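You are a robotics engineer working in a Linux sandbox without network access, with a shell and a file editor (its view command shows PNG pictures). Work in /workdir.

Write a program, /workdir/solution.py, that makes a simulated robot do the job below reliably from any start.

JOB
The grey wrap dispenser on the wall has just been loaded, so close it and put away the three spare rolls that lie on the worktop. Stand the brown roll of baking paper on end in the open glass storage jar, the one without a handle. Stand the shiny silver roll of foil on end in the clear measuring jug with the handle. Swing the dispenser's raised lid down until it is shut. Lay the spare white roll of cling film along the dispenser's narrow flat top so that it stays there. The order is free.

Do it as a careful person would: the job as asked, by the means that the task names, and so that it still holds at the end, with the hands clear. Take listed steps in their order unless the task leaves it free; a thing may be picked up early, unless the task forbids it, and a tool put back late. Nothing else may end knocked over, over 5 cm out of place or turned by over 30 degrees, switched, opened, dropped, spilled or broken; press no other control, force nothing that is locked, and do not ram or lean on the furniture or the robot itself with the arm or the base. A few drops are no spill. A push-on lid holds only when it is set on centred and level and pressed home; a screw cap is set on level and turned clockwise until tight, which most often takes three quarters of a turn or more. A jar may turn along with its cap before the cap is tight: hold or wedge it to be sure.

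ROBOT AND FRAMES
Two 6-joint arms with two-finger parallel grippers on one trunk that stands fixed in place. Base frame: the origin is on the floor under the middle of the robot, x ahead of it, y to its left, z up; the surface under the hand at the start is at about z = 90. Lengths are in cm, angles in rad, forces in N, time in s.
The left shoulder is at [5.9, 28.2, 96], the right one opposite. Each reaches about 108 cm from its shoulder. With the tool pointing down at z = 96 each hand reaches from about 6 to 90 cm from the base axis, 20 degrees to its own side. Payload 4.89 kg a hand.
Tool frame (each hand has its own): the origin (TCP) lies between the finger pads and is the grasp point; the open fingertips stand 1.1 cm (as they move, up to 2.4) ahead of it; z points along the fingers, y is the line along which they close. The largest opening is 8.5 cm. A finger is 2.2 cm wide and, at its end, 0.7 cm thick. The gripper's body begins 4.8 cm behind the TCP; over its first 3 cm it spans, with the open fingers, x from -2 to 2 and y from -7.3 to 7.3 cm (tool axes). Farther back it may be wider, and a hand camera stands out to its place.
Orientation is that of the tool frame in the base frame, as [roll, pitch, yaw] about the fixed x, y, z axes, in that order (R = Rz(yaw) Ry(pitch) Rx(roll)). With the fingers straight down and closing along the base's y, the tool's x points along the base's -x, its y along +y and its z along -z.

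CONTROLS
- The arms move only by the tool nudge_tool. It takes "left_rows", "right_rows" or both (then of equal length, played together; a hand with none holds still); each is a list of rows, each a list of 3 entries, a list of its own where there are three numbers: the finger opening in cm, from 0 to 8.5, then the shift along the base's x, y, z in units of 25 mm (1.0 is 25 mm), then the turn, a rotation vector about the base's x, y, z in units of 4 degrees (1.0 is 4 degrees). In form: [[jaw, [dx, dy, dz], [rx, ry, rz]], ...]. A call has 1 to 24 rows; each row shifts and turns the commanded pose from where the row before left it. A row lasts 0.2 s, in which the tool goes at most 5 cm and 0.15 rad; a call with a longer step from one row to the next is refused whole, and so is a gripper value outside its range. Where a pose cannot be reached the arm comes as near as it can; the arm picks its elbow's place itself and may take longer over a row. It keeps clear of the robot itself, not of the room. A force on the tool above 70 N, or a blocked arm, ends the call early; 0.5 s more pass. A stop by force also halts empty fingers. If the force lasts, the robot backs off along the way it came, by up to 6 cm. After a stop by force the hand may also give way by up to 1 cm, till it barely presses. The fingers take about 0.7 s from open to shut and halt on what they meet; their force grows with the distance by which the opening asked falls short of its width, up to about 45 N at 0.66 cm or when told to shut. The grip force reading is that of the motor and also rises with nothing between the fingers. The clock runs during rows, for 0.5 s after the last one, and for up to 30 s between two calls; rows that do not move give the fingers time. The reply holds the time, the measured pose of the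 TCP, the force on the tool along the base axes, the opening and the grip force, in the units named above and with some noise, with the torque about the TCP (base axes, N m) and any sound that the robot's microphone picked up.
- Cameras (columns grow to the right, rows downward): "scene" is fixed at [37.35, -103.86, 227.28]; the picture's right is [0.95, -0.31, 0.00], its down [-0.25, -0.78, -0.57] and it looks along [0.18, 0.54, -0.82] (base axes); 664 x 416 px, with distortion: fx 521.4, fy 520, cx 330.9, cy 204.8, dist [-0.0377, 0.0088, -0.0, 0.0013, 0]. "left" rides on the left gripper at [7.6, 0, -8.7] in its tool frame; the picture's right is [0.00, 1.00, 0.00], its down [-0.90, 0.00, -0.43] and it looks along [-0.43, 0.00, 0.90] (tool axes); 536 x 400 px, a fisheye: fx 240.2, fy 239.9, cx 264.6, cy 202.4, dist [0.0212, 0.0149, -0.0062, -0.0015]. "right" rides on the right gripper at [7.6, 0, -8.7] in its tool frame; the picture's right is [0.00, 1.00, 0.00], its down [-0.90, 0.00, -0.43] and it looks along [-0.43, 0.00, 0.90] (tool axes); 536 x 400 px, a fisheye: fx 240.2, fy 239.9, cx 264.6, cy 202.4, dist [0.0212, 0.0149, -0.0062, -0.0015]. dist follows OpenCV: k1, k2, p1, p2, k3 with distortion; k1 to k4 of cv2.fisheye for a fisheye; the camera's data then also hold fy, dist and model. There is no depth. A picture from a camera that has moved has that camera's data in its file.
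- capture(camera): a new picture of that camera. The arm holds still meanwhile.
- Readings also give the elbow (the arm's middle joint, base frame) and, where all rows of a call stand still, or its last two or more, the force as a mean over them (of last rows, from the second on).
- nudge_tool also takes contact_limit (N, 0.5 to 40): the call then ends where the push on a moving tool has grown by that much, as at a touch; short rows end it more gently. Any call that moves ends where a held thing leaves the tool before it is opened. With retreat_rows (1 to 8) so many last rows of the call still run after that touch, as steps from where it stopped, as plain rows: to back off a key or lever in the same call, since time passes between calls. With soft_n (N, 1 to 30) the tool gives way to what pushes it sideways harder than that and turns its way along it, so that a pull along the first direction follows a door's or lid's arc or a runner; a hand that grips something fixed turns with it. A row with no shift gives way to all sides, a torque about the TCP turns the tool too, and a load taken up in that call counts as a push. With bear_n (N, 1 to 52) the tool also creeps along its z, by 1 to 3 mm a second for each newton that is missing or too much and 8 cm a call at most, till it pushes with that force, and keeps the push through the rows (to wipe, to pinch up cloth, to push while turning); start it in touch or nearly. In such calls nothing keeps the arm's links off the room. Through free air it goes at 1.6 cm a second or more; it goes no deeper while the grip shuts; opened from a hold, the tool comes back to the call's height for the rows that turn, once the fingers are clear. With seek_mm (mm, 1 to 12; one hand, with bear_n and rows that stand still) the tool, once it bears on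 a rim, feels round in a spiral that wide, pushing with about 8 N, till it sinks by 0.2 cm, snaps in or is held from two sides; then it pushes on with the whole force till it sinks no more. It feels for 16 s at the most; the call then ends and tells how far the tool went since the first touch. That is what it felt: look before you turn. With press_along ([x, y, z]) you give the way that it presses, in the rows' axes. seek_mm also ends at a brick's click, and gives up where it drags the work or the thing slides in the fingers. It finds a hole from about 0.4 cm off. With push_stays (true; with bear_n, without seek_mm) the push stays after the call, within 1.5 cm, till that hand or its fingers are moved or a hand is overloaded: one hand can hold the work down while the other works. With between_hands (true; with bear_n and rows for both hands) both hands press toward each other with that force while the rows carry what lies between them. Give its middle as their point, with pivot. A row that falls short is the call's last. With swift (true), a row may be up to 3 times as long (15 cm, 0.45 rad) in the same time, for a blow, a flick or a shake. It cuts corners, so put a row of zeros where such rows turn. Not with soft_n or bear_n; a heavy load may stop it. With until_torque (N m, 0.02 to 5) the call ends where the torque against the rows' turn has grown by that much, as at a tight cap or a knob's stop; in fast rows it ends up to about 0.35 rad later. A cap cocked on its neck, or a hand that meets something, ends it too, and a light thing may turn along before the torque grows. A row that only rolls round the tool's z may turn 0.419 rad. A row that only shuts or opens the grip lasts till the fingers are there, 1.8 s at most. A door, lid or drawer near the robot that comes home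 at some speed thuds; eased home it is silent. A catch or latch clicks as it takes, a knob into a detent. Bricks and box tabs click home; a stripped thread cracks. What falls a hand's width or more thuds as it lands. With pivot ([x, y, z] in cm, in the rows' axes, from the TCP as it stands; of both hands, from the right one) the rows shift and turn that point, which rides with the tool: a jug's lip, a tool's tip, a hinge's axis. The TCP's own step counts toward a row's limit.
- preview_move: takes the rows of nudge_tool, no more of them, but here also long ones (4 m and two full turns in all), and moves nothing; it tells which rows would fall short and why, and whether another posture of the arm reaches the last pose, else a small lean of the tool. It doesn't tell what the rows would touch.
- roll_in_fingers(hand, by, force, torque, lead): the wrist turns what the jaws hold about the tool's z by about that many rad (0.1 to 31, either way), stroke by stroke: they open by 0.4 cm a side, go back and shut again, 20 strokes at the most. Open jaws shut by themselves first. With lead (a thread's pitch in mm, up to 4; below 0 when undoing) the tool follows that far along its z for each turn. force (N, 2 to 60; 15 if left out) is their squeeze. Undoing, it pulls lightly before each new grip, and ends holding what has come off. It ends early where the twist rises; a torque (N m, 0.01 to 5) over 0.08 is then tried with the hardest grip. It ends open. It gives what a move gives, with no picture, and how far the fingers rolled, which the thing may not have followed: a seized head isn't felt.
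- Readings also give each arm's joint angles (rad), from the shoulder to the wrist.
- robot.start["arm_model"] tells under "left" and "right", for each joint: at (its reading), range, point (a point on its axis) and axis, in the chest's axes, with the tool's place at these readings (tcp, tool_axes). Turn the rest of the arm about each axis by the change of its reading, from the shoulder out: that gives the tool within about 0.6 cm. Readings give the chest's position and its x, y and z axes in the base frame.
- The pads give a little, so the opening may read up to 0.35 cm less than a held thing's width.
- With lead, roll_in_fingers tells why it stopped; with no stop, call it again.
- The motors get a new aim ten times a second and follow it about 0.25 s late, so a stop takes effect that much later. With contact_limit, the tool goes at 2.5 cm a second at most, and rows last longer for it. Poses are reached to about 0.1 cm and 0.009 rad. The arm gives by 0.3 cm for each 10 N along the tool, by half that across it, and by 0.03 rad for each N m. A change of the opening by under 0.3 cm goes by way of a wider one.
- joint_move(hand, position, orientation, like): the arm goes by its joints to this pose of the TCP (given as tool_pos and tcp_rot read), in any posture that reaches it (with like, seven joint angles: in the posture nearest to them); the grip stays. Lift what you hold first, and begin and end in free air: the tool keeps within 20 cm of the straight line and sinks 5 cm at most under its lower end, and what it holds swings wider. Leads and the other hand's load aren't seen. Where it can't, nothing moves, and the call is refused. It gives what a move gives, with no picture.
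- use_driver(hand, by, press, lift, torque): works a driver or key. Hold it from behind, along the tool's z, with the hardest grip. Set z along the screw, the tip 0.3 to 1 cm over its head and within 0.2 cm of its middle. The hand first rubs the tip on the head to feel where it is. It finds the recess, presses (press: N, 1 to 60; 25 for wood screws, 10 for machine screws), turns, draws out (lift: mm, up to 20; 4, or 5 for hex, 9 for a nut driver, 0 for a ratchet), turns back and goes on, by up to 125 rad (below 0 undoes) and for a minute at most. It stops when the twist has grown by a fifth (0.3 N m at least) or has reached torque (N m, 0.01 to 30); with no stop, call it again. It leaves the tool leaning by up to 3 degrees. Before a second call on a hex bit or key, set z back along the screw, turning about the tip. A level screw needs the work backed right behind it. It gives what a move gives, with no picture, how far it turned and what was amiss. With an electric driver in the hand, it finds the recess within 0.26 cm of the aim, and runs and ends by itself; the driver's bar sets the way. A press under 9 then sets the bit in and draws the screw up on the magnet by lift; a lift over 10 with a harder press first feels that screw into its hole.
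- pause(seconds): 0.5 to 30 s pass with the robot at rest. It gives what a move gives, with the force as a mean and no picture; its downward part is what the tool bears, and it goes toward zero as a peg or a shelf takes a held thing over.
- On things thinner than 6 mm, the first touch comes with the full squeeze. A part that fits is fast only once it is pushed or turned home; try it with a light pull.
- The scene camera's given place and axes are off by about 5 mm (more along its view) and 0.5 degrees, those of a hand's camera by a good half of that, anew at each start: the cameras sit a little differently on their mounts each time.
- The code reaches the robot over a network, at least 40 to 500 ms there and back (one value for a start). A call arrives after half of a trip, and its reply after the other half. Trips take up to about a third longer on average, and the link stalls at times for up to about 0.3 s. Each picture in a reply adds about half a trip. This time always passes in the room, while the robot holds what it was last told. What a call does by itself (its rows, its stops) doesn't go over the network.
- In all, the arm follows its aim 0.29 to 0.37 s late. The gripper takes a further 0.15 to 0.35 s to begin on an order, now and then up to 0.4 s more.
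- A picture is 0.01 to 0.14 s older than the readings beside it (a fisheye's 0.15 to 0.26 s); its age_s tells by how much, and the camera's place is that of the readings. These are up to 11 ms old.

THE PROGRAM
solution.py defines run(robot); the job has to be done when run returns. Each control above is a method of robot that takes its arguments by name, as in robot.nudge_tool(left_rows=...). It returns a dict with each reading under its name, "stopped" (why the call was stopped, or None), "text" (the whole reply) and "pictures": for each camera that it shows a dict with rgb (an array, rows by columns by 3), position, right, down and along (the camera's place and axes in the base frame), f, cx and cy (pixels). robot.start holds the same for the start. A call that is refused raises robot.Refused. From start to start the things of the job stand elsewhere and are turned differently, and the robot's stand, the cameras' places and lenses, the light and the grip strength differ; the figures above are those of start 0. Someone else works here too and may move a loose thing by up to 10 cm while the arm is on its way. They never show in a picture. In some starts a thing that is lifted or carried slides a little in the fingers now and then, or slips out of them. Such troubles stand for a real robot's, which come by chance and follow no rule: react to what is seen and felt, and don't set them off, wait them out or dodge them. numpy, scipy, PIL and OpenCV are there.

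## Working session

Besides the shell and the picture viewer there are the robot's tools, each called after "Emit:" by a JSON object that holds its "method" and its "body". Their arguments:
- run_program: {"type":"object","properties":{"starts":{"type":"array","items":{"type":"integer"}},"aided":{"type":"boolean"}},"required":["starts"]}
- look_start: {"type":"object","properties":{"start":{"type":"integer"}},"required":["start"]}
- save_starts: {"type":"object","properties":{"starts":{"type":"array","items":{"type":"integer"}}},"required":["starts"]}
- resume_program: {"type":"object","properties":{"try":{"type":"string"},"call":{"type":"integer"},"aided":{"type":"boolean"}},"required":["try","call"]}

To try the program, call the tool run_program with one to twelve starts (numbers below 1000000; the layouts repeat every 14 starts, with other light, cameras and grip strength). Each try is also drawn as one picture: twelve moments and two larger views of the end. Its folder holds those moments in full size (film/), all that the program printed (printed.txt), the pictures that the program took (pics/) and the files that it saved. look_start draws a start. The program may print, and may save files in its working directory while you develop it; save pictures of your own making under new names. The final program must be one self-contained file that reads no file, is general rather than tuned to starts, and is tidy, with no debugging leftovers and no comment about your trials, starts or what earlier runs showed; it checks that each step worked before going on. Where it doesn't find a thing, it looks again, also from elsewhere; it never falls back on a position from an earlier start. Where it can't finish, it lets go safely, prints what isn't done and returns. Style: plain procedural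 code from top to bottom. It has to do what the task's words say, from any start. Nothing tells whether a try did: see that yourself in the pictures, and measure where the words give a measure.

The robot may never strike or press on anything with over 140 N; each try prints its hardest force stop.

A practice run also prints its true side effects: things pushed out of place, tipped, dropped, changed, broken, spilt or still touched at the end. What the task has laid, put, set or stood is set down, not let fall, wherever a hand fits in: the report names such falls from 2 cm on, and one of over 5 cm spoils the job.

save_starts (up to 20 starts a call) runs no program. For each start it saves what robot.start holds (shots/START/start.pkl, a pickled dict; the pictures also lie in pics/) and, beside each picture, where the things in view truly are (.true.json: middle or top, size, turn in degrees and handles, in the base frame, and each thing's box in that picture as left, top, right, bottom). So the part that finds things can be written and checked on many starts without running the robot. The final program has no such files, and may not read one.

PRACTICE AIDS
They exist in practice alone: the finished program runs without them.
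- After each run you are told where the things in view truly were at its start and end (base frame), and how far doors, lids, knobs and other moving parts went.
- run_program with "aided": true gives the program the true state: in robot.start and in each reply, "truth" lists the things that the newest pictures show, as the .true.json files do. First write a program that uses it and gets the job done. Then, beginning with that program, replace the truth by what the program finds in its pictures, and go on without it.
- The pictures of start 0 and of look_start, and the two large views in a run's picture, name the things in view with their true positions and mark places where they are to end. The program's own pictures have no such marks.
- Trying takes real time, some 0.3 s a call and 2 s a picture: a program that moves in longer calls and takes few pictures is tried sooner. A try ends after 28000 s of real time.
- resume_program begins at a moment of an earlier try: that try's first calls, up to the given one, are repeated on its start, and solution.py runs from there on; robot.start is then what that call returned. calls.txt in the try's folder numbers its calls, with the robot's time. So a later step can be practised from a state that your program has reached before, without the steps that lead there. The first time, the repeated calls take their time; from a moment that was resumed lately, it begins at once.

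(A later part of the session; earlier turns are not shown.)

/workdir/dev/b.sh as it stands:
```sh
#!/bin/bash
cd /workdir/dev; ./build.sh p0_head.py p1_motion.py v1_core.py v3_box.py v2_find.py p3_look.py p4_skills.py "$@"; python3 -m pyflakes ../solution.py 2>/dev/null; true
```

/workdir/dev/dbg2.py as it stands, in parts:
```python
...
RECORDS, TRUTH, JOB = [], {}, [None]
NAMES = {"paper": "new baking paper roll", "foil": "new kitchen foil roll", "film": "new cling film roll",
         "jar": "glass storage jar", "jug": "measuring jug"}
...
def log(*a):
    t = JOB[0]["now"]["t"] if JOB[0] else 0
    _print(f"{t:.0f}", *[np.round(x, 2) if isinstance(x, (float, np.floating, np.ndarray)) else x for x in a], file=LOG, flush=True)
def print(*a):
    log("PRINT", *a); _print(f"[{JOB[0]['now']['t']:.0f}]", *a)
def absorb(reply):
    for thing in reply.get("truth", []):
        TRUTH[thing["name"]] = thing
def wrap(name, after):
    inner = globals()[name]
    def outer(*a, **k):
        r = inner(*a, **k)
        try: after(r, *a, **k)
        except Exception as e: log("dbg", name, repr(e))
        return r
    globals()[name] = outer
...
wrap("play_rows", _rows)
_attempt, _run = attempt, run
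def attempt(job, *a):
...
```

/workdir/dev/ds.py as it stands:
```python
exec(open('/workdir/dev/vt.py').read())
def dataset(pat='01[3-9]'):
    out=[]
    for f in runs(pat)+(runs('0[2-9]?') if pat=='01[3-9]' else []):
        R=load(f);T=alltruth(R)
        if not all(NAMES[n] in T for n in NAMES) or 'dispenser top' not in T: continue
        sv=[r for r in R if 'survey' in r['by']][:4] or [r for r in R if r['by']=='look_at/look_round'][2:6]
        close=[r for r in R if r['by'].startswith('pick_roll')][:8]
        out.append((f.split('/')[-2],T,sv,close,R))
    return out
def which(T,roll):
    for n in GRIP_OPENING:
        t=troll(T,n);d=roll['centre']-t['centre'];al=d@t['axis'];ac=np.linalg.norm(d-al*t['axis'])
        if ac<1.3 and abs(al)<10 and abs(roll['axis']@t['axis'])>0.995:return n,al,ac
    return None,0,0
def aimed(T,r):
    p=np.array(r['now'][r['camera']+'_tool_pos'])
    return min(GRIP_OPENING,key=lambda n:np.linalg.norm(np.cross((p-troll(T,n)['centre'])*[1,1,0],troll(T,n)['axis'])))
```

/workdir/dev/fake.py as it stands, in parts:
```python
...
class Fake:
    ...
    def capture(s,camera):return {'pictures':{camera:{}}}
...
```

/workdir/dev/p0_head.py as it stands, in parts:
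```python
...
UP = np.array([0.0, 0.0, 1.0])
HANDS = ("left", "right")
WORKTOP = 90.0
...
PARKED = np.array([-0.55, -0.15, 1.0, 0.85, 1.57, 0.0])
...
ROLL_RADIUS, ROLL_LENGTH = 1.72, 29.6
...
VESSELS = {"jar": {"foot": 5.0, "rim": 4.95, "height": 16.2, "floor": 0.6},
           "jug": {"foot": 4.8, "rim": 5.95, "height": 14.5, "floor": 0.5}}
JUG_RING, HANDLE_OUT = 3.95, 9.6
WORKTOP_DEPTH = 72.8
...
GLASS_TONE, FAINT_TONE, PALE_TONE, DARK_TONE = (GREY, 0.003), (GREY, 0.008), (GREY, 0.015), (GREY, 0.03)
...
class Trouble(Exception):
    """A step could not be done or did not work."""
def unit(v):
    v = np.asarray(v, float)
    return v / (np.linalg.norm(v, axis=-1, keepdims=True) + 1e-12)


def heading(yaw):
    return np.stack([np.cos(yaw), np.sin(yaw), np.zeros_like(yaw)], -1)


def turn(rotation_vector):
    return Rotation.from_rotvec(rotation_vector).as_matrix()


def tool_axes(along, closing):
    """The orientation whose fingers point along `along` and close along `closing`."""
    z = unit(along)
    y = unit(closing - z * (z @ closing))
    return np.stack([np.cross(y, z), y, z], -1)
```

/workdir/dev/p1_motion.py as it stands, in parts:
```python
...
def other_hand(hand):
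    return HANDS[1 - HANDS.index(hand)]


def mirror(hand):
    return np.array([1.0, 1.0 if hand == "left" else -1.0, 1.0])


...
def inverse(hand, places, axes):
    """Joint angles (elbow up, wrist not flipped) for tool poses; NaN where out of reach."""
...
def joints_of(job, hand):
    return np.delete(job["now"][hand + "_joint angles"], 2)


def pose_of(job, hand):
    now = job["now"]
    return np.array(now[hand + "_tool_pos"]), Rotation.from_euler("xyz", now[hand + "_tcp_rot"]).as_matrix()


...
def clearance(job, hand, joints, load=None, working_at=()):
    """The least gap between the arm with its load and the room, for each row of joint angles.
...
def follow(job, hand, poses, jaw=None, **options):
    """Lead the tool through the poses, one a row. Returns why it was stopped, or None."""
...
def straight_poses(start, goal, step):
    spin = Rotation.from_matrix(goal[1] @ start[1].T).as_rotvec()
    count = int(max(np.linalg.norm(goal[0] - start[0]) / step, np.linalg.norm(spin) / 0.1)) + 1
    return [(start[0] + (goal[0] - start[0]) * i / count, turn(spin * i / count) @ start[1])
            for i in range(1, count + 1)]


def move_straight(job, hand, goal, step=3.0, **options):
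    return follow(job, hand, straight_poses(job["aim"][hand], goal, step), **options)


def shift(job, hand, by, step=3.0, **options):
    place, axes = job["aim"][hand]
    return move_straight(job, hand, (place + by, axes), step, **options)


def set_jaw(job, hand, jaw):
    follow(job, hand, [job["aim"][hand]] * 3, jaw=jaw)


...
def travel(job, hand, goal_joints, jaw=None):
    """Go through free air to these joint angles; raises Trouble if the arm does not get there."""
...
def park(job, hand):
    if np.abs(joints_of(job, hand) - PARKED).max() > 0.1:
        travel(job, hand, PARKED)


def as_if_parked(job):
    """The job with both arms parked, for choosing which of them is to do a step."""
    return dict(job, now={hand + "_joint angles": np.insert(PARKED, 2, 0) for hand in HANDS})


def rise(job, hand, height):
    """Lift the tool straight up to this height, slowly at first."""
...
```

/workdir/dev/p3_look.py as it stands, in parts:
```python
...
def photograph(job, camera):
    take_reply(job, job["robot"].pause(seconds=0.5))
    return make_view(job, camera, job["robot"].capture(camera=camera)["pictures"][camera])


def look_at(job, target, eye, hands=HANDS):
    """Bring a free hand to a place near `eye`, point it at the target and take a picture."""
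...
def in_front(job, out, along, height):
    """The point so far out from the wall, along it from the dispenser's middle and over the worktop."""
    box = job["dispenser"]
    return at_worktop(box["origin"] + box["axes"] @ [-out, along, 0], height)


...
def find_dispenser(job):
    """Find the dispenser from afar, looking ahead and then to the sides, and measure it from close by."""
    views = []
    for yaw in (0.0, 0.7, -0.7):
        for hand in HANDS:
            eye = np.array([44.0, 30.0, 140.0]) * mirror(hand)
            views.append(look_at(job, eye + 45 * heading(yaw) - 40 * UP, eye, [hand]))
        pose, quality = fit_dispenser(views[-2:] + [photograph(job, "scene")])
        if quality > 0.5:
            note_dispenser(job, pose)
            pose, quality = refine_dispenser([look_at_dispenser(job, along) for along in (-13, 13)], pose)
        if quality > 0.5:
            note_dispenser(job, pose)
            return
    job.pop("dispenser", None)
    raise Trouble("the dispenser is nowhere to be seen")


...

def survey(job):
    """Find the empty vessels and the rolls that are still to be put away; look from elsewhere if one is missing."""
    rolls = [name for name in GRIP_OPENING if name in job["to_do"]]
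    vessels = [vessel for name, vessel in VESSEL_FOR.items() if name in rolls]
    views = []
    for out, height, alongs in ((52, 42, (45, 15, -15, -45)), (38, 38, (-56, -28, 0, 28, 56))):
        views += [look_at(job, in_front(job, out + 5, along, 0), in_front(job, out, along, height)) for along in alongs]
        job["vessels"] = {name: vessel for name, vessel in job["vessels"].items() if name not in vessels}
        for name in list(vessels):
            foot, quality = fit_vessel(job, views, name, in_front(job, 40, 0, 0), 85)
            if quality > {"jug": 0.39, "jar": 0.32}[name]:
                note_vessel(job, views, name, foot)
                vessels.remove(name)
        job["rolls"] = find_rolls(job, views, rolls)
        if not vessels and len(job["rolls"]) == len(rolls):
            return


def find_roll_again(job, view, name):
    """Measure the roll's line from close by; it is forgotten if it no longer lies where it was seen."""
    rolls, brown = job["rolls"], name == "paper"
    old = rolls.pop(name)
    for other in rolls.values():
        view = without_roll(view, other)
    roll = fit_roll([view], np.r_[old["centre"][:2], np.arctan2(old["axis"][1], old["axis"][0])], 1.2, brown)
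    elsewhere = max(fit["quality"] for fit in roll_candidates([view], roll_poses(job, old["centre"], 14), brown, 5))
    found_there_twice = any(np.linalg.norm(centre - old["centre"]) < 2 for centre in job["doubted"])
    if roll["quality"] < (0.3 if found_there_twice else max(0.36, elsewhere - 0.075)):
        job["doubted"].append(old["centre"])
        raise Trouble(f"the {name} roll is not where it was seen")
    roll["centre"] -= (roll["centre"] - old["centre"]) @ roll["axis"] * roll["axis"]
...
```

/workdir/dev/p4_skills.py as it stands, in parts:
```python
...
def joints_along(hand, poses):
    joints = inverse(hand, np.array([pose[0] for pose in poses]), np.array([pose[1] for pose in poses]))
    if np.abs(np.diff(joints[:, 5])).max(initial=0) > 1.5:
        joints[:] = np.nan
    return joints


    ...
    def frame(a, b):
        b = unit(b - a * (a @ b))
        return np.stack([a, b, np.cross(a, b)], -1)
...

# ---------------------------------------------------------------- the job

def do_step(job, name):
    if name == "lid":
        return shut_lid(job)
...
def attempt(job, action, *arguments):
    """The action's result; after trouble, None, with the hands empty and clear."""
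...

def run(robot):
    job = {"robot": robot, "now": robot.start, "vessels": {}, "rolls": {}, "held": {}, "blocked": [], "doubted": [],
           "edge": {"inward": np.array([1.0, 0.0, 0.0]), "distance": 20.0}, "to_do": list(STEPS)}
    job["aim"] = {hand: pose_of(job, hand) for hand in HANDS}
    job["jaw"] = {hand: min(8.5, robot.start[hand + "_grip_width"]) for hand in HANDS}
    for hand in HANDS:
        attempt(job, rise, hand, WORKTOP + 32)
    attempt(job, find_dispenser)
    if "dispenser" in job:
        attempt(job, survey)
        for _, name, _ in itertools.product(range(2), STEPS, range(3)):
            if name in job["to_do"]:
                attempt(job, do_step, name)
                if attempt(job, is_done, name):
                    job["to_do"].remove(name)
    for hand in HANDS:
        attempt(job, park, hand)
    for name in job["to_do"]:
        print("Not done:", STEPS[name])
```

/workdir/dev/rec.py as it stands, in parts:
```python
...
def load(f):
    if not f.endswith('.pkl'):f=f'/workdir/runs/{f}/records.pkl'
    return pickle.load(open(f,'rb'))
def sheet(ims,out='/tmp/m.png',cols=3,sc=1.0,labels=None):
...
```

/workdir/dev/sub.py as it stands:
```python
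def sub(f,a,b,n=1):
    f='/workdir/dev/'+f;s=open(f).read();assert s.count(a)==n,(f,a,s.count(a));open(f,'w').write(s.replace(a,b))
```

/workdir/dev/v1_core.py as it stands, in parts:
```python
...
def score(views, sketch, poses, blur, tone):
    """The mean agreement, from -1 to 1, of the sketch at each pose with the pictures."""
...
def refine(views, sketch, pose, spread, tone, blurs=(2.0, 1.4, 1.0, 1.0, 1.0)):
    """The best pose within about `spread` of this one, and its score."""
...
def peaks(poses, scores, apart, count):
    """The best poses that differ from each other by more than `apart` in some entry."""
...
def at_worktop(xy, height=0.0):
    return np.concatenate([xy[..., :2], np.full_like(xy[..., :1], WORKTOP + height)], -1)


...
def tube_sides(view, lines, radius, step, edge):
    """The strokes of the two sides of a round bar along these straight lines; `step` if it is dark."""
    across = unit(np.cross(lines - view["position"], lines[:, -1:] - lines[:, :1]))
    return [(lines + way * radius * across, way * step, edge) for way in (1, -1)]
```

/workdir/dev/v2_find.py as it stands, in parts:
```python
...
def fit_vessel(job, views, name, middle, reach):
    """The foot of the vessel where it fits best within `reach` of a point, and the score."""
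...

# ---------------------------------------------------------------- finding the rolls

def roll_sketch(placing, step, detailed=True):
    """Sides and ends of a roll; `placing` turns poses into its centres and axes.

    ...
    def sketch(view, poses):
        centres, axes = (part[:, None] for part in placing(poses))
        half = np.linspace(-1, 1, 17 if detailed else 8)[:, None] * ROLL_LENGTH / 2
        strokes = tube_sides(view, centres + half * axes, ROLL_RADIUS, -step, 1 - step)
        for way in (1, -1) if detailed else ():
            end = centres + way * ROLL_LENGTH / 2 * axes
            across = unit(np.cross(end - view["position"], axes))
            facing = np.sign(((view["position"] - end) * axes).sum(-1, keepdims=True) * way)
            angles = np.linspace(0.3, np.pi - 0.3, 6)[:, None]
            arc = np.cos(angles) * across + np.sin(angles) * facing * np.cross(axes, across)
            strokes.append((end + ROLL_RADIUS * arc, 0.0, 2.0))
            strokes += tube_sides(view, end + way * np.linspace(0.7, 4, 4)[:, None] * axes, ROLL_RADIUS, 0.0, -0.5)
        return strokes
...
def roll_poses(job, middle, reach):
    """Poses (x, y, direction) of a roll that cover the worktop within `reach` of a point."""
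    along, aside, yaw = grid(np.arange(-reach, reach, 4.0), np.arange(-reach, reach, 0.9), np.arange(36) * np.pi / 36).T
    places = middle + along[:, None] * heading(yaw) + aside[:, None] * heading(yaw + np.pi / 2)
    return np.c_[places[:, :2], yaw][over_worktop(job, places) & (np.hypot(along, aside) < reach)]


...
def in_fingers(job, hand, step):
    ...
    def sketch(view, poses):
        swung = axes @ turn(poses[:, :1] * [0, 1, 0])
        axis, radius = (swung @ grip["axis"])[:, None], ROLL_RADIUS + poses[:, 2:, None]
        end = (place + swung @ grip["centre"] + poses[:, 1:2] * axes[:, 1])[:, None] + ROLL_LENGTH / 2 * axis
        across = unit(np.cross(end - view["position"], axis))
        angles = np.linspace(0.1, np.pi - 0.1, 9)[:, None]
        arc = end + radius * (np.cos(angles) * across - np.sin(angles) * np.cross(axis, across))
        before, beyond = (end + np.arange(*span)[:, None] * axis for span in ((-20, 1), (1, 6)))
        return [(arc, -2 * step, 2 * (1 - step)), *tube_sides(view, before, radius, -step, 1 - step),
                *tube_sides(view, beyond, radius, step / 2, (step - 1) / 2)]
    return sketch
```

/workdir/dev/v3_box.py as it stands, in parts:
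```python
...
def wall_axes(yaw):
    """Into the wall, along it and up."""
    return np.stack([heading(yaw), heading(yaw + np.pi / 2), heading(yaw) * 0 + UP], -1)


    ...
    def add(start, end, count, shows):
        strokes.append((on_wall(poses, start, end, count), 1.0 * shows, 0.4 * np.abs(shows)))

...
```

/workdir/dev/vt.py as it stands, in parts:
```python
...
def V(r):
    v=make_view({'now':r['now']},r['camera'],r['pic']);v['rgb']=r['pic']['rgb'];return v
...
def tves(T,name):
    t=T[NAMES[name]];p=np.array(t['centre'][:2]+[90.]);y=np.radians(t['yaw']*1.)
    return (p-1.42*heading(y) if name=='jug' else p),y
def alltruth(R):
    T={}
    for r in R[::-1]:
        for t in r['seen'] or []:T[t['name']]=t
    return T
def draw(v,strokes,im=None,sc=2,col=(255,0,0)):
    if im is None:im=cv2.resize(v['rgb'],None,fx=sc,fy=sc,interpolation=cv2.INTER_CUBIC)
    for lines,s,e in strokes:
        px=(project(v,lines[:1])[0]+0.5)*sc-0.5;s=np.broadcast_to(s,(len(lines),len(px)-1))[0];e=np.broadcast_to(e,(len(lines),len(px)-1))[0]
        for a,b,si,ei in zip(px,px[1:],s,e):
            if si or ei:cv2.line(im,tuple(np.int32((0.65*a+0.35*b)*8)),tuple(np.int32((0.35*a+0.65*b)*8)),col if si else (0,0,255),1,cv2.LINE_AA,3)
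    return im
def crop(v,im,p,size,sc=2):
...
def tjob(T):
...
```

View /tmp/m.png

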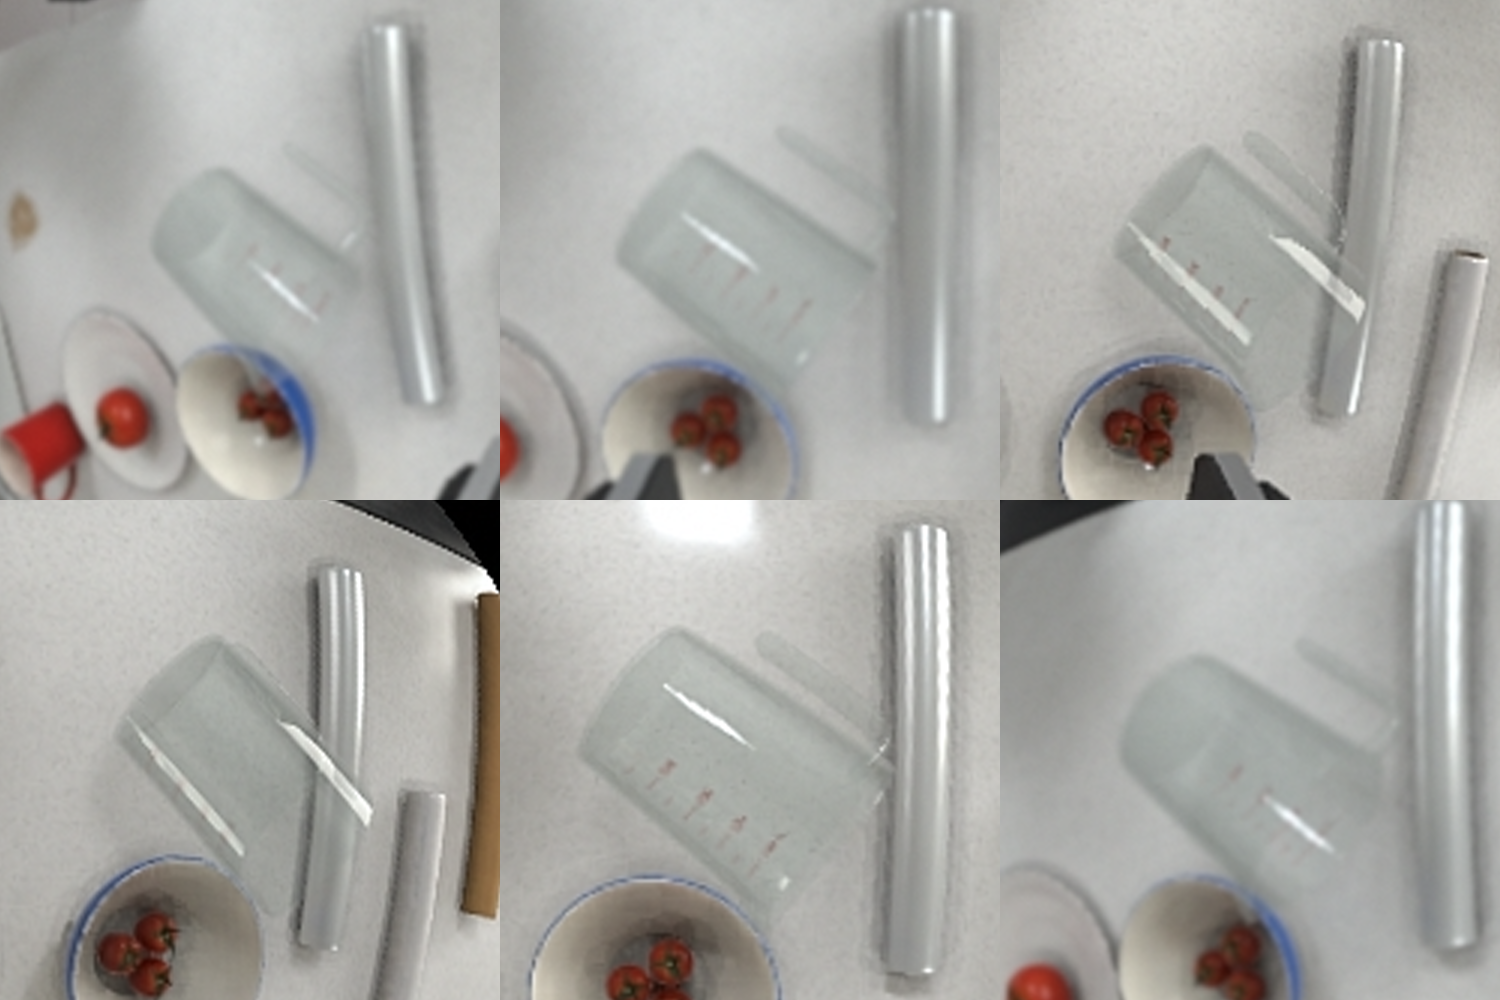

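```bash
cd /workdir/dev; cp p3_look.py bak_p3.py; cp p4_skills.py bak_p4.py; cp v2_find.py bak_v2.py; python3 - <<'E'
from sub import sub
sub('v2_find.py','''

# ---------------------------------------------------------------- finding the rolls
''','''

def fallen_jug(poses):
    """Feet and axes (toward the handle, across, toward the mouth) of jugs that lie on their side and their handle.

    Poses are x and y of the middle, the direction of the mouth and the side of the handle, 1 or -1."""
    foot, rim, height = (VESSELS["jug"][key] for key in ("foot", "rim", "height"))
    mouth = unit(height * heading(poses[..., 2]) + (rim - foot) * UP)
    side = heading(poses[..., 2] + np.pi / 2)
    handle = np.cos(HANDLE_DROOP) * poses[..., 3:] * side - np.sin(HANDLE_DROOP) * np.cross(mouth, side)
    feet = at_worktop(poses, (foot + rim) / 2) - height / 2 * mouth
    return feet, np.stack([handle, np.cross(mouth, handle), mouth], -1)


def fallen_sketch(view, poses):
    """The outline of a jug that lies on its side, and the bar of its handle."""
    foot, rim, height = (VESSELS["jug"][key] for key in ("foot", "rim", "height"))
    feet, axes = (part[:, None] for part in fallen_jug(poses))
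    mouth, along = axes[..., 2], np.linspace(0, 1, 7)[:, None]
    strokes = tube_sides(view, feet + along * height * mouth, foot + along * (rim - foot), 0.7, 0.5)
    strokes += tube_sides(view, feet + HANDLE_OUT * axes[..., 0] + (2.8 + 10 * along) * mouth, 0.8, 0.5, 0.3)
    for end, way, radius in ((feet, -1, foot), (feet + height * mouth, 1, rim)):
        strokes.append((end_arc(view, end, way * mouth, radius), 0.7, 0.5))
    return strokes


def fit_fallen_jug(job, views, middle, reach):
    """The pose of a jug on its side that fits best within `reach` of a point, and the score."""
    places = roll_poses(job, middle, reach)
    poses = np.vstack([np.c_[places + [0, 0, turned], np.full(len(places), side)]
                       for turned, side in itertools.product((0, np.pi), (1, -1))])
    starts = peaks(poses, score(views, fallen_sketch, poses, 2.0, GLASS_TONE), [5, 5, 0.4, 1], 8)
    return max((refine(views, fallen_sketch, start, np.array([2, 2, 0.08, 0]), GLASS_TONE) for start in starts),
               key=lambda fit: fit[1])


# ---------------------------------------------------------------- finding the rolls
''')
sub('p0_head.py','JUG_RING, HANDLE_OUT = 3.95, 9.6','JUG_RING, HANDLE_OUT, HANDLE_DROOP = 3.95, 9.6, np.radians(26)')
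open('v1_core.py','a').write('''

def end_arc(view, end, outward, radius):
    """The half of a round bar's end that belongs to its outline, running so that a dark bar gives a step."""
    across = unit(np.cross(end - view["position"], outward))
    facing = np.sign(((view["position"] - end) * outward).sum(-1, keepdims=True))
    angles = np.linspace(0.2, np.pi - 0.2, 8)[:, None]
    return end + radius * (np.cos(angles) * across + np.sin(angles) * facing * np.cross(outward, across))
''')
E
cat > /tmp/t.py <<'E'
exec(open('/workdir/dev/ds.py').read())
R=load('032_start11');T=alltruth(R);job=tjob(T)
sv=[r for r in R if 'survey' in r['by']][:9];views=[V(r) for r in sv]
p=np.array([[47.27,-10.63,np.radians(50),1]])
for blur in (2,1): print(score(views,fallen_sketch,p,blur,GLASS_TONE))
for k in range(6):
    print(k,score(views,lambda v,q:[fallen_sketch(v,q)[k]],p,1,GLASS_TONE), score(views,lambda v,q:[(fallen_sketch(v,q)[k][0],1.0,0.0)],p,1,GLASS_TONE))
t=time.time();print(fit_fallen_jug(job,views[:4],np.array([50,10,90.]),80),time.time()-t)
sheet([crop(v,draw(v,fallen_sketch(v,p),sc=3),[47,-10,95],480,3) for v in (views[1],views[2],views[3])])
E
python3 /tmp/t.py
```

```text
[0.36684307]
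[0.34667163]
0 [0.26373471] [0.20416267]
1 [0.4181537] [-0.39157497]
2 [0.19057225] [0.19368306]
3 [0.0328234] [-0.04483746]
4 [0.33282361] [0.31579056]
5 [0.0029818] [0.00556743]
(array([ 47.72568443, -10.24452533,   0.91666394,   1.        ]), np.float64(0.4265249897669837)) 23.978940725326538
```

View /tmp/m.png

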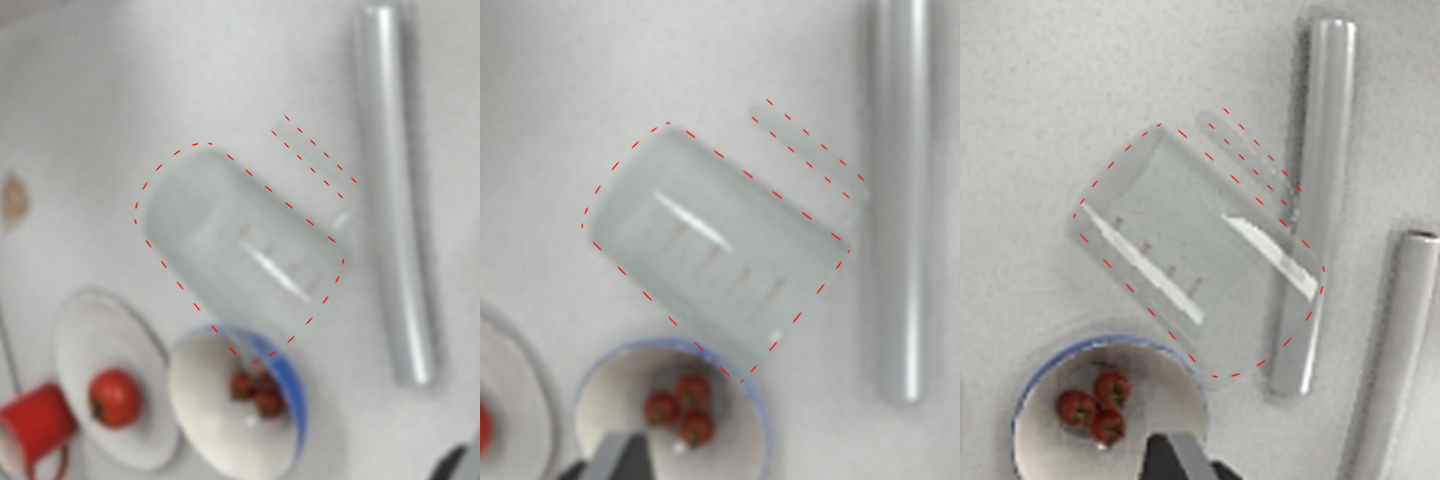

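```bash
cd /workdir/dev; python3 - <<'E'
from sub import sub
sub('v2_find.py','''            across = unit(np.cross(end - view["position"], axes))
            facing = np.sign(((view["position"] - end) * axes).sum(-1, keepdims=True) * way)
            angles = np.linspace(0.3, np.pi - 0.3, 6)[:, None]
            arc = np.cos(angles) * across + np.sin(angles) * facing * np.cross(axes, across)
            strokes.append((end + ROLL_RADIUS * arc, 0.0, 2.0))
''','''            strokes.append((end_arc(view, end, way * axes, ROLL_RADIUS), 0.0, 2.0))
''')
sub('v2_find.py','''        across = unit(np.cross(end - view["position"], axis))
        angles = np.linspace(0.1, np.pi - 0.1, 9)[:, None]
        arc = end + radius * (np.cos(angles) * across - np.sin(angles) * np.cross(axis, across))
        before, beyond = (end + np.arange(*span)[:, None] * axis for span in ((-20, 1), (1, 6)))
        return [(arc, -2 * step, 2 * (1 - step)), *tube_sides(view, before, radius, -step, 1 - step),
                *tube_sides(view, beyond, radius, step / 2, (step - 1) / 2)]
''','''        before, beyond = (end + np.arange(*span)[:, None] * axis for span in ((-20, 1), (1, 6)))
        return [(end_arc(view, end, axis, radius), -2 * step, 2 * (1 - step)),
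                *tube_sides(view, before, radius, -step, 1 - step),
                *tube_sides(view, beyond, radius, step / 2, (step - 1) / 2)]
''')
sub('v1_core.py','np.linspace(0.2, np.pi - 0.2, 8)','np.linspace(0.25, np.pi - 0.25, 8)')
sub('p3_look.py','''        if not vessels and len(job["rolls"]) == len(rolls):
            return
''','''        if not vessels and len(job["rolls"]) == len(rolls):
            break
    return views


def find_fallen_jug(job, views):
    """The foot and axes of the jug if it lies on its side, measured from close by."""
    pose, quality = fit_fallen_jug(job, views, in_front(job, 40, 0, 0), 80)
    if quality > 0.3:
        middle = at_worktop(pose, 5)
        views = [look_at(job, middle, middle + 24 * UP + 11 * heading(pose[2] + angle)) for angle in (0.8, -0.8, np.pi)]
        pose, quality = fit_fallen_jug(job, views, middle, 12)
    if quality < 0.33:
        raise Trouble("the jug is nowhere to be seen")
    return fallen_jug(pose)
''')
sub('p1_motion.py','''    if np.abs(joints_of(job, hand) - PARKED).max() > 0.1:
''','''    if hand not in job["caught"] and np.abs(joints_of(job, hand) - PARKED).max() > 0.1:
''')
sub('p4_skills.py','''

# ---------------------------------------------------------------- the job
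''','''

# ---------------------------------------------------------------- holding a vessel by its rim

def pinch_pose(name, angle, lean, way):
    """The tool pose, in the vessel's own frame, that straddles the rim at this angle and leans along it."""
    foot, rim, height = (VESSELS[name][key] for key in ("foot", "rim", "height"))
    out = heading(angle)
    wall = unit((rim - foot) * out + height * UP)
    pointing = -np.cos(lean) * wall - np.sin(lean) * heading(angle + np.pi / 2)
    return (rim - 0.2) * out + height * UP + 1.5 * pointing, tool_axes(pointing, way * out)


def riding(frame, pose):
    """A pose that is given in a vessel's frame, in the base frame."""
    return frame[0] + frame[1] @ pose[0], frame[1] @ pose[1]


def drawn_back(pose, distance):
    return pose[0] - distance * pose[1][:, 2], pose[1]


def pinch_rim(job, hand, pose, deeper=0.0):
    """Go in along the fingers, up to `deeper` beyond the pose until the palm touches, and shut them on the wall."""
    park(job, other_hand(hand))
    travel(job, hand, inverse(hand, *drawn_back(pose, 12))[0], jaw=3.5)
    if move_straight(job, hand, pose, step=0.4, contact_limit=3):
        raise Trouble("the fingers met something before the rim")
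    if deeper:
        move_straight(job, hand, drawn_back(pose, -deeper), step=0.3, contact_limit=5)
    set_jaw(job, hand, 0.0)
    if not 0.15 < job["now"][hand + "_grip_width"] < 1.5:
        raise Trouble("the fingers missed the rim")


def release_rim(job, hand):
    """Set the vessel down, open the fingers and draw them out."""
    shift(job, hand, -7 * UP, step=0.15, contact_limit=3)
    for opening in (1.2, 3.5):
        set_jaw(job, hand, opening)
    move_straight(job, hand, drawn_back(job["aim"][hand], 12), step=0.8)


def stand_jug_up(job, lying):
    """Take the fallen jug by the side of its rim and turn it upright where it lies."""
    foot, axes = lying
    handle = unit(np.cross(UP, np.cross(axes[:, 0], UP)) - (axes[:, 0] @ axes[:, 2]) * axes[:, 2])
    upright = at_worktop(foot + 3 * axes[:, 2], 2.0), wall_axes(np.arctan2(handle[1], handle[0]))
    frames = [(place + VESSELS["jug"]["foot"] * np.sin(np.arccos(tilted[2, 2])) * UP, tilted)
              for place, tilted in straight_poses((at_worktop(foot, 2.0), axes), upright, 1.0)]
    options = []
    for hand, angle, lean, way in itertools.product(HANDS, (-75, -55, -35, 35, 55, 75), (-55, -45, -35, 35, 45, 55), (1, -1)):
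        grip = pinch_pose("jug", np.radians(angle), np.radians(lean), way)
        poses = [riding(frame, grip) for frame in [lying] + frames]
        joints = joints_along(hand, [drawn_back(poses[0], 12), *poses, drawn_back(poses[-1], 12)])
        if clearance(as_if_parked(job), hand, joints, working_at=["worktop"]).min() > 1:
            options.append((max(pose[1][2, 2] for pose in poses) - 0.1 * poses[0][0][2], hand, poses))
    if not options:
        raise Trouble("the jug lies on its side and cannot be reached")
    _, hand, poses = min(options, key=lambda option: option[0])
    pinch_rim(job, hand, poses[0])
    stopped = follow(job, hand, poses[1:], contact_limit=15)
    release_rim(job, hand)
    if stopped:
        raise Trouble("the jug met something while it was turned upright")


def work_free(job, hand):
    """Twist a hand out of the rim that is caught in its fingers, while the other hand holds the vessel down."""
    helper, (place, axes) = other_hand(hand), pose_of(job, hand)
    rise(job, helper, WORKTOP + 32)
    eyes = [place + [ahead, 0, 30] + 32 * mirror(helper) * [0, 1, 0] for ahead in (-6, 14)]
    views = [look_at(job, place, eye, [helper]) for eye in eyes] + [photograph(job, hand)]
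    name, foot, quality = max(((name, *fit_vessel(job, views, name, place, 14)) for name in VESSELS), key=lambda fit: fit[2])
    if quality < 0.25:
        raise Trouble(f"what holds the {hand} hand cannot be seen")
    near = unit((place - foot) * [1, 1, 0])
    far_angle = np.arctan2(-near[1], -near[0])
    pinches = [riding((foot, np.eye(3)), pinch_pose(name, far_angle, 0.0, way)) for way in (1, -1)]
    pinch_rim(job, helper, max(pinches, key=lambda pose: pose[1][1, 1]), deeper=4.5)
    hold, pivot = job["aim"][helper], foot + VESSELS[name]["rim"] * near
    for _ in range(12):
        pull = -job["now"][hand + "_wrist_force"][2]
        if not shift(job, hand, 14 * UP, step=0.3, contact_limit=float(np.clip(22 - pull, 3, 22))):
            job["caught"].remove(hand)
            break
        for goal in (1.05, -1.05, 0.0):
            now = Rotation.from_matrix(job["aim"][hand][1] @ axes.T).as_rotvec()[2]
            level = place + (job["aim"][hand][0] - place) * UP
            follow(job, hand, [(pivot + turn(angle * UP) @ (level - pivot), turn(angle * UP) @ axes)
                               for angle in np.linspace(now, goal, int(abs(goal - now) / 0.09) + 2)[1:]])
        move_straight(job, helper, hold, step=0.3, contact_limit=20)
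    release_rim(job, helper)


# ---------------------------------------------------------------- the job
''')
sub('p4_skills.py','''        survey(job)
    if name not in job["rolls"]:
''','''        views = survey(job)
        if name == "foil" and "jug" not in job["vessels"]:
            stand_jug_up(job, find_fallen_jug(job, views))
            survey(job)
    if name not in job["rolls"]:
''')
sub('p4_skills.py','''    for hand in HANDS:
        attempt(job, rise, hand, WORKTOP + 32)
    attempt(job, find_dispenser)
''','''    job["caught"] = [hand for hand in HANDS if is_caught(job, hand)]
    for hand in list(job["caught"]):
        attempt(job, work_free, hand)
    if not job["caught"]:
        for hand in HANDS:
            attempt(job, rise, hand, WORKTOP + 32)
        attempt(job, find_dispenser)
''')
sub('p4_skills.py','''def work_free(job, hand):''','''def is_caught(job, hand):
    """Whether something sticks in the linkage of an empty hand, so that its fingers do not open."""
    opening = job["jaw"][hand]
    if opening < 8:
        set_jaw(job, hand, 8.5)
    if job["now"][hand + "_grip_width"] > 7.5:
        return False
    set_jaw(job, hand, opening)
    return True


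def work_free(job, hand):''')
s=open('dbg2.py').read()
s=s.replace('''_attempt, _run''','''wrap("fit_fallen_jug", lambda r, j, v, m, reach: log("  fallen", r[0], r[1]))
wrap("pinch_rim", lambda r, j, h, p, **k: log("pinched", h, p[0], p[1][:, 2], j["now"][h + "_grip_width"], j["now"][h + "_wrist_force"]))
def _rel(r, j, h):
    absorb(j["robot"].capture(camera=h)); t = TRUTH.get(NAMES["jug"], {}); log("released", t.get("centre"), t.get("yaw"), t.get("tilt"))
wrap("release_rim", _rel)
_attempt, _run''',1).replace("def run(robot):\n    absorb(robot.start)","def run(robot):\n    absorb(robot.start); JOB[0] = {'now': robot.start}")
open('dbg2.py','w').write(s)
E
./b.sh dbg2.py
cat > /tmp/t.py <<'E'
exec(open('/workdir/dev/ds.py').read())
seen=set()
for name,T,sv,close,R in dataset('01[79]'):
    l=int(name.split('start')[1])%14
    if l in seen: continue
    seen.add(l);job=tjob(T);b=job['dispenser']
    p,q=fit_fallen_jug(job,[V(r) for r in sv],at_worktop(b['origin']-40*b['axes'][:,0]),80);print(name,p.round(1),round(q,2),tves(T,'jug')[0].round(0),flush=True)
E
timeout 500 python3 /tmp/t.py
```

```text
1605 ../solution.py
019_start118 [ 29.5 -37.6   1.5   1. ] 0.41 [41. -2. 90.]
019_start119 [ 59.9 -18.1   6.2   1. ] 0.36 [ 47. -40.  90.]
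019_start140 [34.7 -8.1  5.4  1. ] 0.35 [ 37. -59.  90.]
019_start141 [ 56.2 -36.8   3.1   1. ] 0.45 [ 36. -74.  90.]
019_start142 [51.   1.6  6.2  1. ] 0.4 [ 29. -16.  90.]
019_start144 [52.3 28.2  3.1  1. ] 0.43 [ 38. -10.  90.]
019_start149 [54.9 27.5 -0.   1. ] 0.37 [41. 14. 90.]
```

Emit:
{"method": "run_program", "body": {"starts": [25,17], "aided": true}}

```text
start 25: the program ran to its end; ended at 543 s after 199 calls; force stops 0; side effects: jug was pushed out of place; picture: runs/033_start25/film.png
truly, at the start (base frame, cm): new baking paper roll middle [41.0, 23.0, 91.7], turned -176.0 degrees; glass storage jar middle [31.6, 49.1, 98.2], turned 70.0 degrees; new kitchen foil roll middle [45.0, 2.0, 91.7], turned -180.0 degrees; measuring jug middle [46.3, -9.8, 94.8], turned 140.0 degrees; dispenser lid middle [83.2, 15.8, 130.3], turned to 101.7 degrees (shut 0.0, open 102.0); new cling film roll middle [61.0, 13.0, 91.7], turned 0.0 degrees; dispenser top top [91.9, 15.8, 132.0], turned -90.0 degrees; tomato middle [63.0, -36.0, 93.1], turned -90.0 degrees; cereal bowl middle [61.1, -15.0, 93.4], turned -91.0 degrees; cherry tomato middle [61.1, -16.9, 92.2], turned -91.0 degrees; cherry tomato middle [59.5, -14.1, 92.2], turned -11.0 degrees; side plate middle [62.0, -37.0, 91.0], turned -70.0 degrees; cherry tomato middle [62.7, -14.1, 92.2], turned -51.0 degrees; apple middle [77.5, -25.0, 93.3], turned -90.0 degrees; mug middle [68.5, -52.0, 94.7], turned 10.0 degrees; lemon middle [78.0, -12.0, 92.8], turned -65.0 degrees
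truly, at the end (base frame, cm): new baking paper roll middle [31.5, 49.4, 105.3], turned 156.0 degrees; glass storage jar middle [31.6, 49.1, 98.2], turned 70.0 degrees; new kitchen foil roll middle [43.9, -13.7, 105.2], turned -135.0 degrees; measuring jug middle [42.7, -12.7, 97.2], turned 142.0 degrees; dispenser lid middle [89.1, 15.8, 122.2], turned to -0.0 degrees (shut 0.0, open 102.0); new cling film roll middle [92.9, 16.0, 133.7], turned 174.0 degrees; dispenser top top [91.9, 15.8, 132.0], turned -90.0 degrees
truly, parts that move: dispenser lid turns from 0 (shut) to 102 (open) degrees: 101.7 at the start, 0 to 101.7 on the way, -0 at the end; foil flap turns from 0 (shut) to 60 (open) degrees: -0 at the start, -0 to -0 on the way, -0 at the end; lunch box catch turns from 0 (shut) to 90 (open) degrees: 0 at the start, 0 to 0 on the way, 0 at the end; lunch box lid turns from 0 (shut) to 105 (open) degrees: -0 at the start, -0 to -0 on the way, -0 at the end; film clip's sprung half turns from -6 (shut) to 28 (open) degrees: -2.4 at the start, -2.4 to -2.4 on the way, -2.4 at the end; film clip's sprung half turns from -6 (shut) to 28 (open) degrees: -2.4 at the start, -2.4 to -2.4 on the way, -2.4 at the end; film clip's sprung half turns from -6 (shut) to 28 (open) degrees: -2.4 at the start, -2.4 to -2.4 on the way, -2.4 at the end; top right kitchen unit drawer slides from 0 (shut) to 575 (open) mm: 0 at the start, 0 to 0 on the way, 0 at the end
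finished 543.0 cpu 245

start 17: the program ran to its end; ended at 389 s after 156 calls; force stops 5, the hardest at 70 N; side effects: box foil roll broken; picture: runs/033_start17/film.png
truly, at the start (base frame, cm): new baking paper roll middle [46.0, 58.0, 91.7], turned -176.0 degrees; glass storage jar middle [34.6, 74.0, 98.2], turned 137.0 degrees; new kitchen foil roll middle [50.0, 37.0, 91.7], turned -178.0 degrees; measuring jug middle [35.2, 19.1, 97.5], turned 0.0 degrees; dispenser lid middle [88.2, 50.7, 130.3], turned to 101.7 degrees (shut 0.0, open 102.0); new cling film roll middle [66.0, 48.0, 91.7], turned 0.0 degrees; dispenser top top [96.9, 50.7, 132.0], turned -90.0 degrees; cherry tomato middle [64.4, 20.9, 92.2], turned -10.0 degrees; top right kitchen unit drawer middle [57.1, 40.4, 77.7], slid to 0.0 (shut 0.0, open 57.5); cereal bowl middle [66.0, 20.0, 93.4], turned -90.0 degrees; kitchen scale middle [66.0, -33.0, 90.9], turned -93.0 degrees; cherry tomato middle [66.0, 18.1, 92.2], turned -90.0 degrees; cherry tomato middle [67.6, 20.9, 92.2], turned -50.0 degrees; dial middle [64.0, -52.0, 94.8], turned to 0.0 degrees (shut 0.0, open 355.0); kitchen timer middle [64.0, -52.0, 91.7], turned -105.0 degrees; mug middle [73.5, -17.0, 94.7], turned 10.0 degrees
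truly, at the end (base frame, cm): new baking paper roll middle [34.9, 74.1, 105.3], turned -180.0 degrees; glass storage jar middle [34.6, 74.0, 98.2], turned 137.0 degrees; new kitchen foil roll middle [33.4, 19.8, 105.2], turned -153.0 degrees; measuring jug middle [34.9, 20.3, 97.2], turned 14.0 degrees; dispenser lid middle [94.1, 50.7, 122.2], turned to -0.0 degrees (shut 0.0, open 102.0); new cling film roll middle [98.3, 50.3, 133.8], turned 0.0 degrees
truly, parts that move: dispenser lid turns from 0 (shut) to 102 (open) degrees: 101.7 at the start, 0 to 101.7 on the way, -0 at the end; top right kitchen unit drawer slides from 0 (shut) to 575 (open) mm: 0 at the start, 0 to 0 on the way, 0 at the end; dial turns from 0 (shut) to 355 (open) degrees: 0 at the start, 0 to 0 on the way, 0 at the end; second right kitchen unit drawer slides from 0 (shut) to 575 (open) mm: 0 at the start, 0 to 0 on the way, 0 at the end; foil flap turns from 0 (shut) to 60 (open) degrees: -0 at the start, -0 to -0 on the way, -0 at the end; film clip's sprung half turns from -6 (shut) to 28 (open) degrees: -2.4 at the start, -2.4 to -2.4 on the way, -2.4 at the end; film clip's sprung half turns from -6 (shut) to 28 (open) degrees: -2.4 at the start, -2.4 to -2.4 on the way, -2.4 at the end; film clip's sprung half turns from -6 (shut) to 28 (open) degrees: -2.4 at the start, -2.4 to -2.4 on the way, -2.4 at the end
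[309] the foil roll slipped out of the fingers
finished 388.9 cpu 57
```

```bash
cd /workdir/dev; grep -v "vessel\|best" ../runs/033_start17/log.txt | awk '$1<125 || ($1>262 && $1<352)' | sed 's/  */ /g' | cut -c1-170; echo; grep "fallen\|pinch\|released" ../runs/033_start25/log.txt
```

```text
11 PIC 0 right look_at/work_free
15 PIC 1 right look_at/work_free
16 PIC 2 left work_free/attempt
34 right [ 33. 14.4 100.7] w 3.5 F 0.2 [-0.8, 0.6, 0.8] stopped in row 15 (right hand): the force on the tool changed by as much as 
36 pinched right [ 33.09 14.29 104.7 ] [-0. -0. -1.] 0.68 [2.5, -15.9, 4.1]
39 left [33.6 29. 98.8] w 4.72 F 2.0 [-1.9, 1.5, -4.8] stopped in row 10 (left hand): the force on the tool changed by as much as 
52 right [ 33.5 14.2 101.5] w 1.04 F 44.7 [-3.0, -1.2, 2.9] stopped in row 4 (right hand): the force on the tool changed by as much as 
55 left [33.4 28.9 99.8] w 4.8 F 3.3 [3.5, 1.1, -1.8] stopped in row 10 (left hand): the force on the tool changed by as much as 
65 left [ 38.8 26.1 100.7] w 4.61 F 0.0 [7.6, 5.6, 1.7] stopped in row 1 (left hand): the force on the tool passed its limit at 70 
66 right [ 32.2 14.5 102.9] w 0.33 F 38.5 [-2.5, 4.4, -0.5] stopped in row 1 (left hand): the force on the tool passed its limit at 70 
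67 left [ 39.2 26.1 101.5] w 4.74 F 1.7 [-0.3, -1.2, 2.3] stopped in row 3 (left hand): the force on the tool changed by as much as w 
70 left [ 32.3 28.6 101.7] w 4.74 F 0.0 [9.6, 5.7, -1.5] stopped in row 14 (left hand): the force on the tool passed its limit at 70 
74 left [ 38.4 26.2 102.2] w 4.84 F 5.3 [-17.1, 1.0, -0.6] stopped in row 12 (right hand): the force on the tool passed its limit at 7 
78 right [ 32.6 13.6 103. ] w 0.41 F 41.3 [0.4, -2.9, -1.8] stopped in row 4 (right hand): the force on the tool changed by as much as 
82 left [ 33.6 28.8 106.1] w 4.63 F 0.1 [1.0, 4.6, -9.5] stopped in row 17 (left hand): the force on the tool changed by as much as 
84 left [ 30.1 27.6 106.2] w 4.46 F 0.0 [-0.3, 0.7, 0.3] stopped in row 11 (left hand): the force on the tool passed its limit at 70 
95 right [ 33.2 14.4 102. ] w 0.44 F 42.4 [0.1, -1.3, 0.0] stopped in row 14 (right hand): the force on the tool changed by as much as 
107 right [ 33.2 14.4 102. ] w 0.44 F 42.1 [-0.3, -0.3, 1.1] stopped in row 3 (right hand): the force on the tool changed by as much as 
115 released [34.9, 20.3, 97.2] 14.0 0
270 PIC 15 left look_at/look_at_dispenser
270 DONE? film True
270 pick left 42.0 3.8
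277 PIC 16 left pick_roll/stand_roll
277 rolls | [43.7 36.4] q0.58 s0.57 | [43.7 36.4] q0.58 s0.58 | [43.8 36.4] q0.58 s0.57
277 handle 18.0 14.0
284 PIC 17 left pick_roll/stand_roll
284 rolls | foil 3.5 q0.62 s0.67 | foil 0.5 q0.62 s0.70 | foil 0.5 q0.62 s0.70
284 handle 18.0 14.0
296 left [ 53.1 36.8 113.8] w 3.5 F 5.8 [-0.4, -0.2, -1.1] 
296 placing 3.93
301 left [ 51.6 19.6 126.8] w 3.5 F 5.8 [0.3, 0.7, -2.4] 
302 PIC 18 left look_into/stand_roll
302 slant 34.0
302 handle 18.0 14.0
302 placing 3.93
306 left [ 34.2 20.6 126.6] w 3.46 F 6.9 [-1.0, 0.3, -1.2] 
307 PIC 19 left lower_into/stand_roll
307 slant 35.0
308 left [ 34.2 20.6 126.7] w 3.56 F 1.6 [-0.9, -1.2, -0.3] stopped in row 1 (left hand): the held thing left the tool; the commanded p heard: thud
309 PIC 20 left holds_roll/follow
309 PRINT the foil roll slipped out of the fingers
316 PIC 21 left look_at/roll_stands_in
316 DONE? foil True
316 pick left 42.0 4.5
322 PIC 22 left pick_roll/stand_roll
322 rolls | paper 0.5 q0.65 s-1.15 | paper 0.5 q0.65 s-1.15 | paper 0.5 q0.65 s-1.15
328 PIC 23 left pick_roll/stand_roll
328 rolls | paper 0.4 q0.71 s-1.15 | paper 0.4 q0.71 s-1.15 | paper 2.2 q0.62 s-1.17
340 left [ 50.2 57.8 113.6] w 3.59 F 19.3 [0.1, -0.8, -1.3] 
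340 placing 2.88
346 left [ 43.3 57.8 129.1] w 3.59 F 19.0 [0.5, -0.5, -1.7] 
347 PIC 24 left look_into/stand_roll
347 slant 41.0
347 placing 3.14
350 left [ 35.8 74.6 129.2] w 3.59 F 19.4 [1.0, -0.2, -2.2] 

276   fallen [ 47.15 -10.49   0.91   1.  ] 0.47
313 PIC 27 right look_at/find_fallen_jug
317 PIC 28 right look_at/find_fallen_jug
321 PIC 29 right look_at/find_fallen_jug
321   fallen [ 46.85 -10.84   0.91   1.  ] 0.52
338 pinched right [46.25 -2.72 97.68] [-0.63 -0.33 -0.7 ] 0.9 [1.3, -1.5, 9.4]
359 released [42.7, -12.7, 97.2] 142.0 0
```

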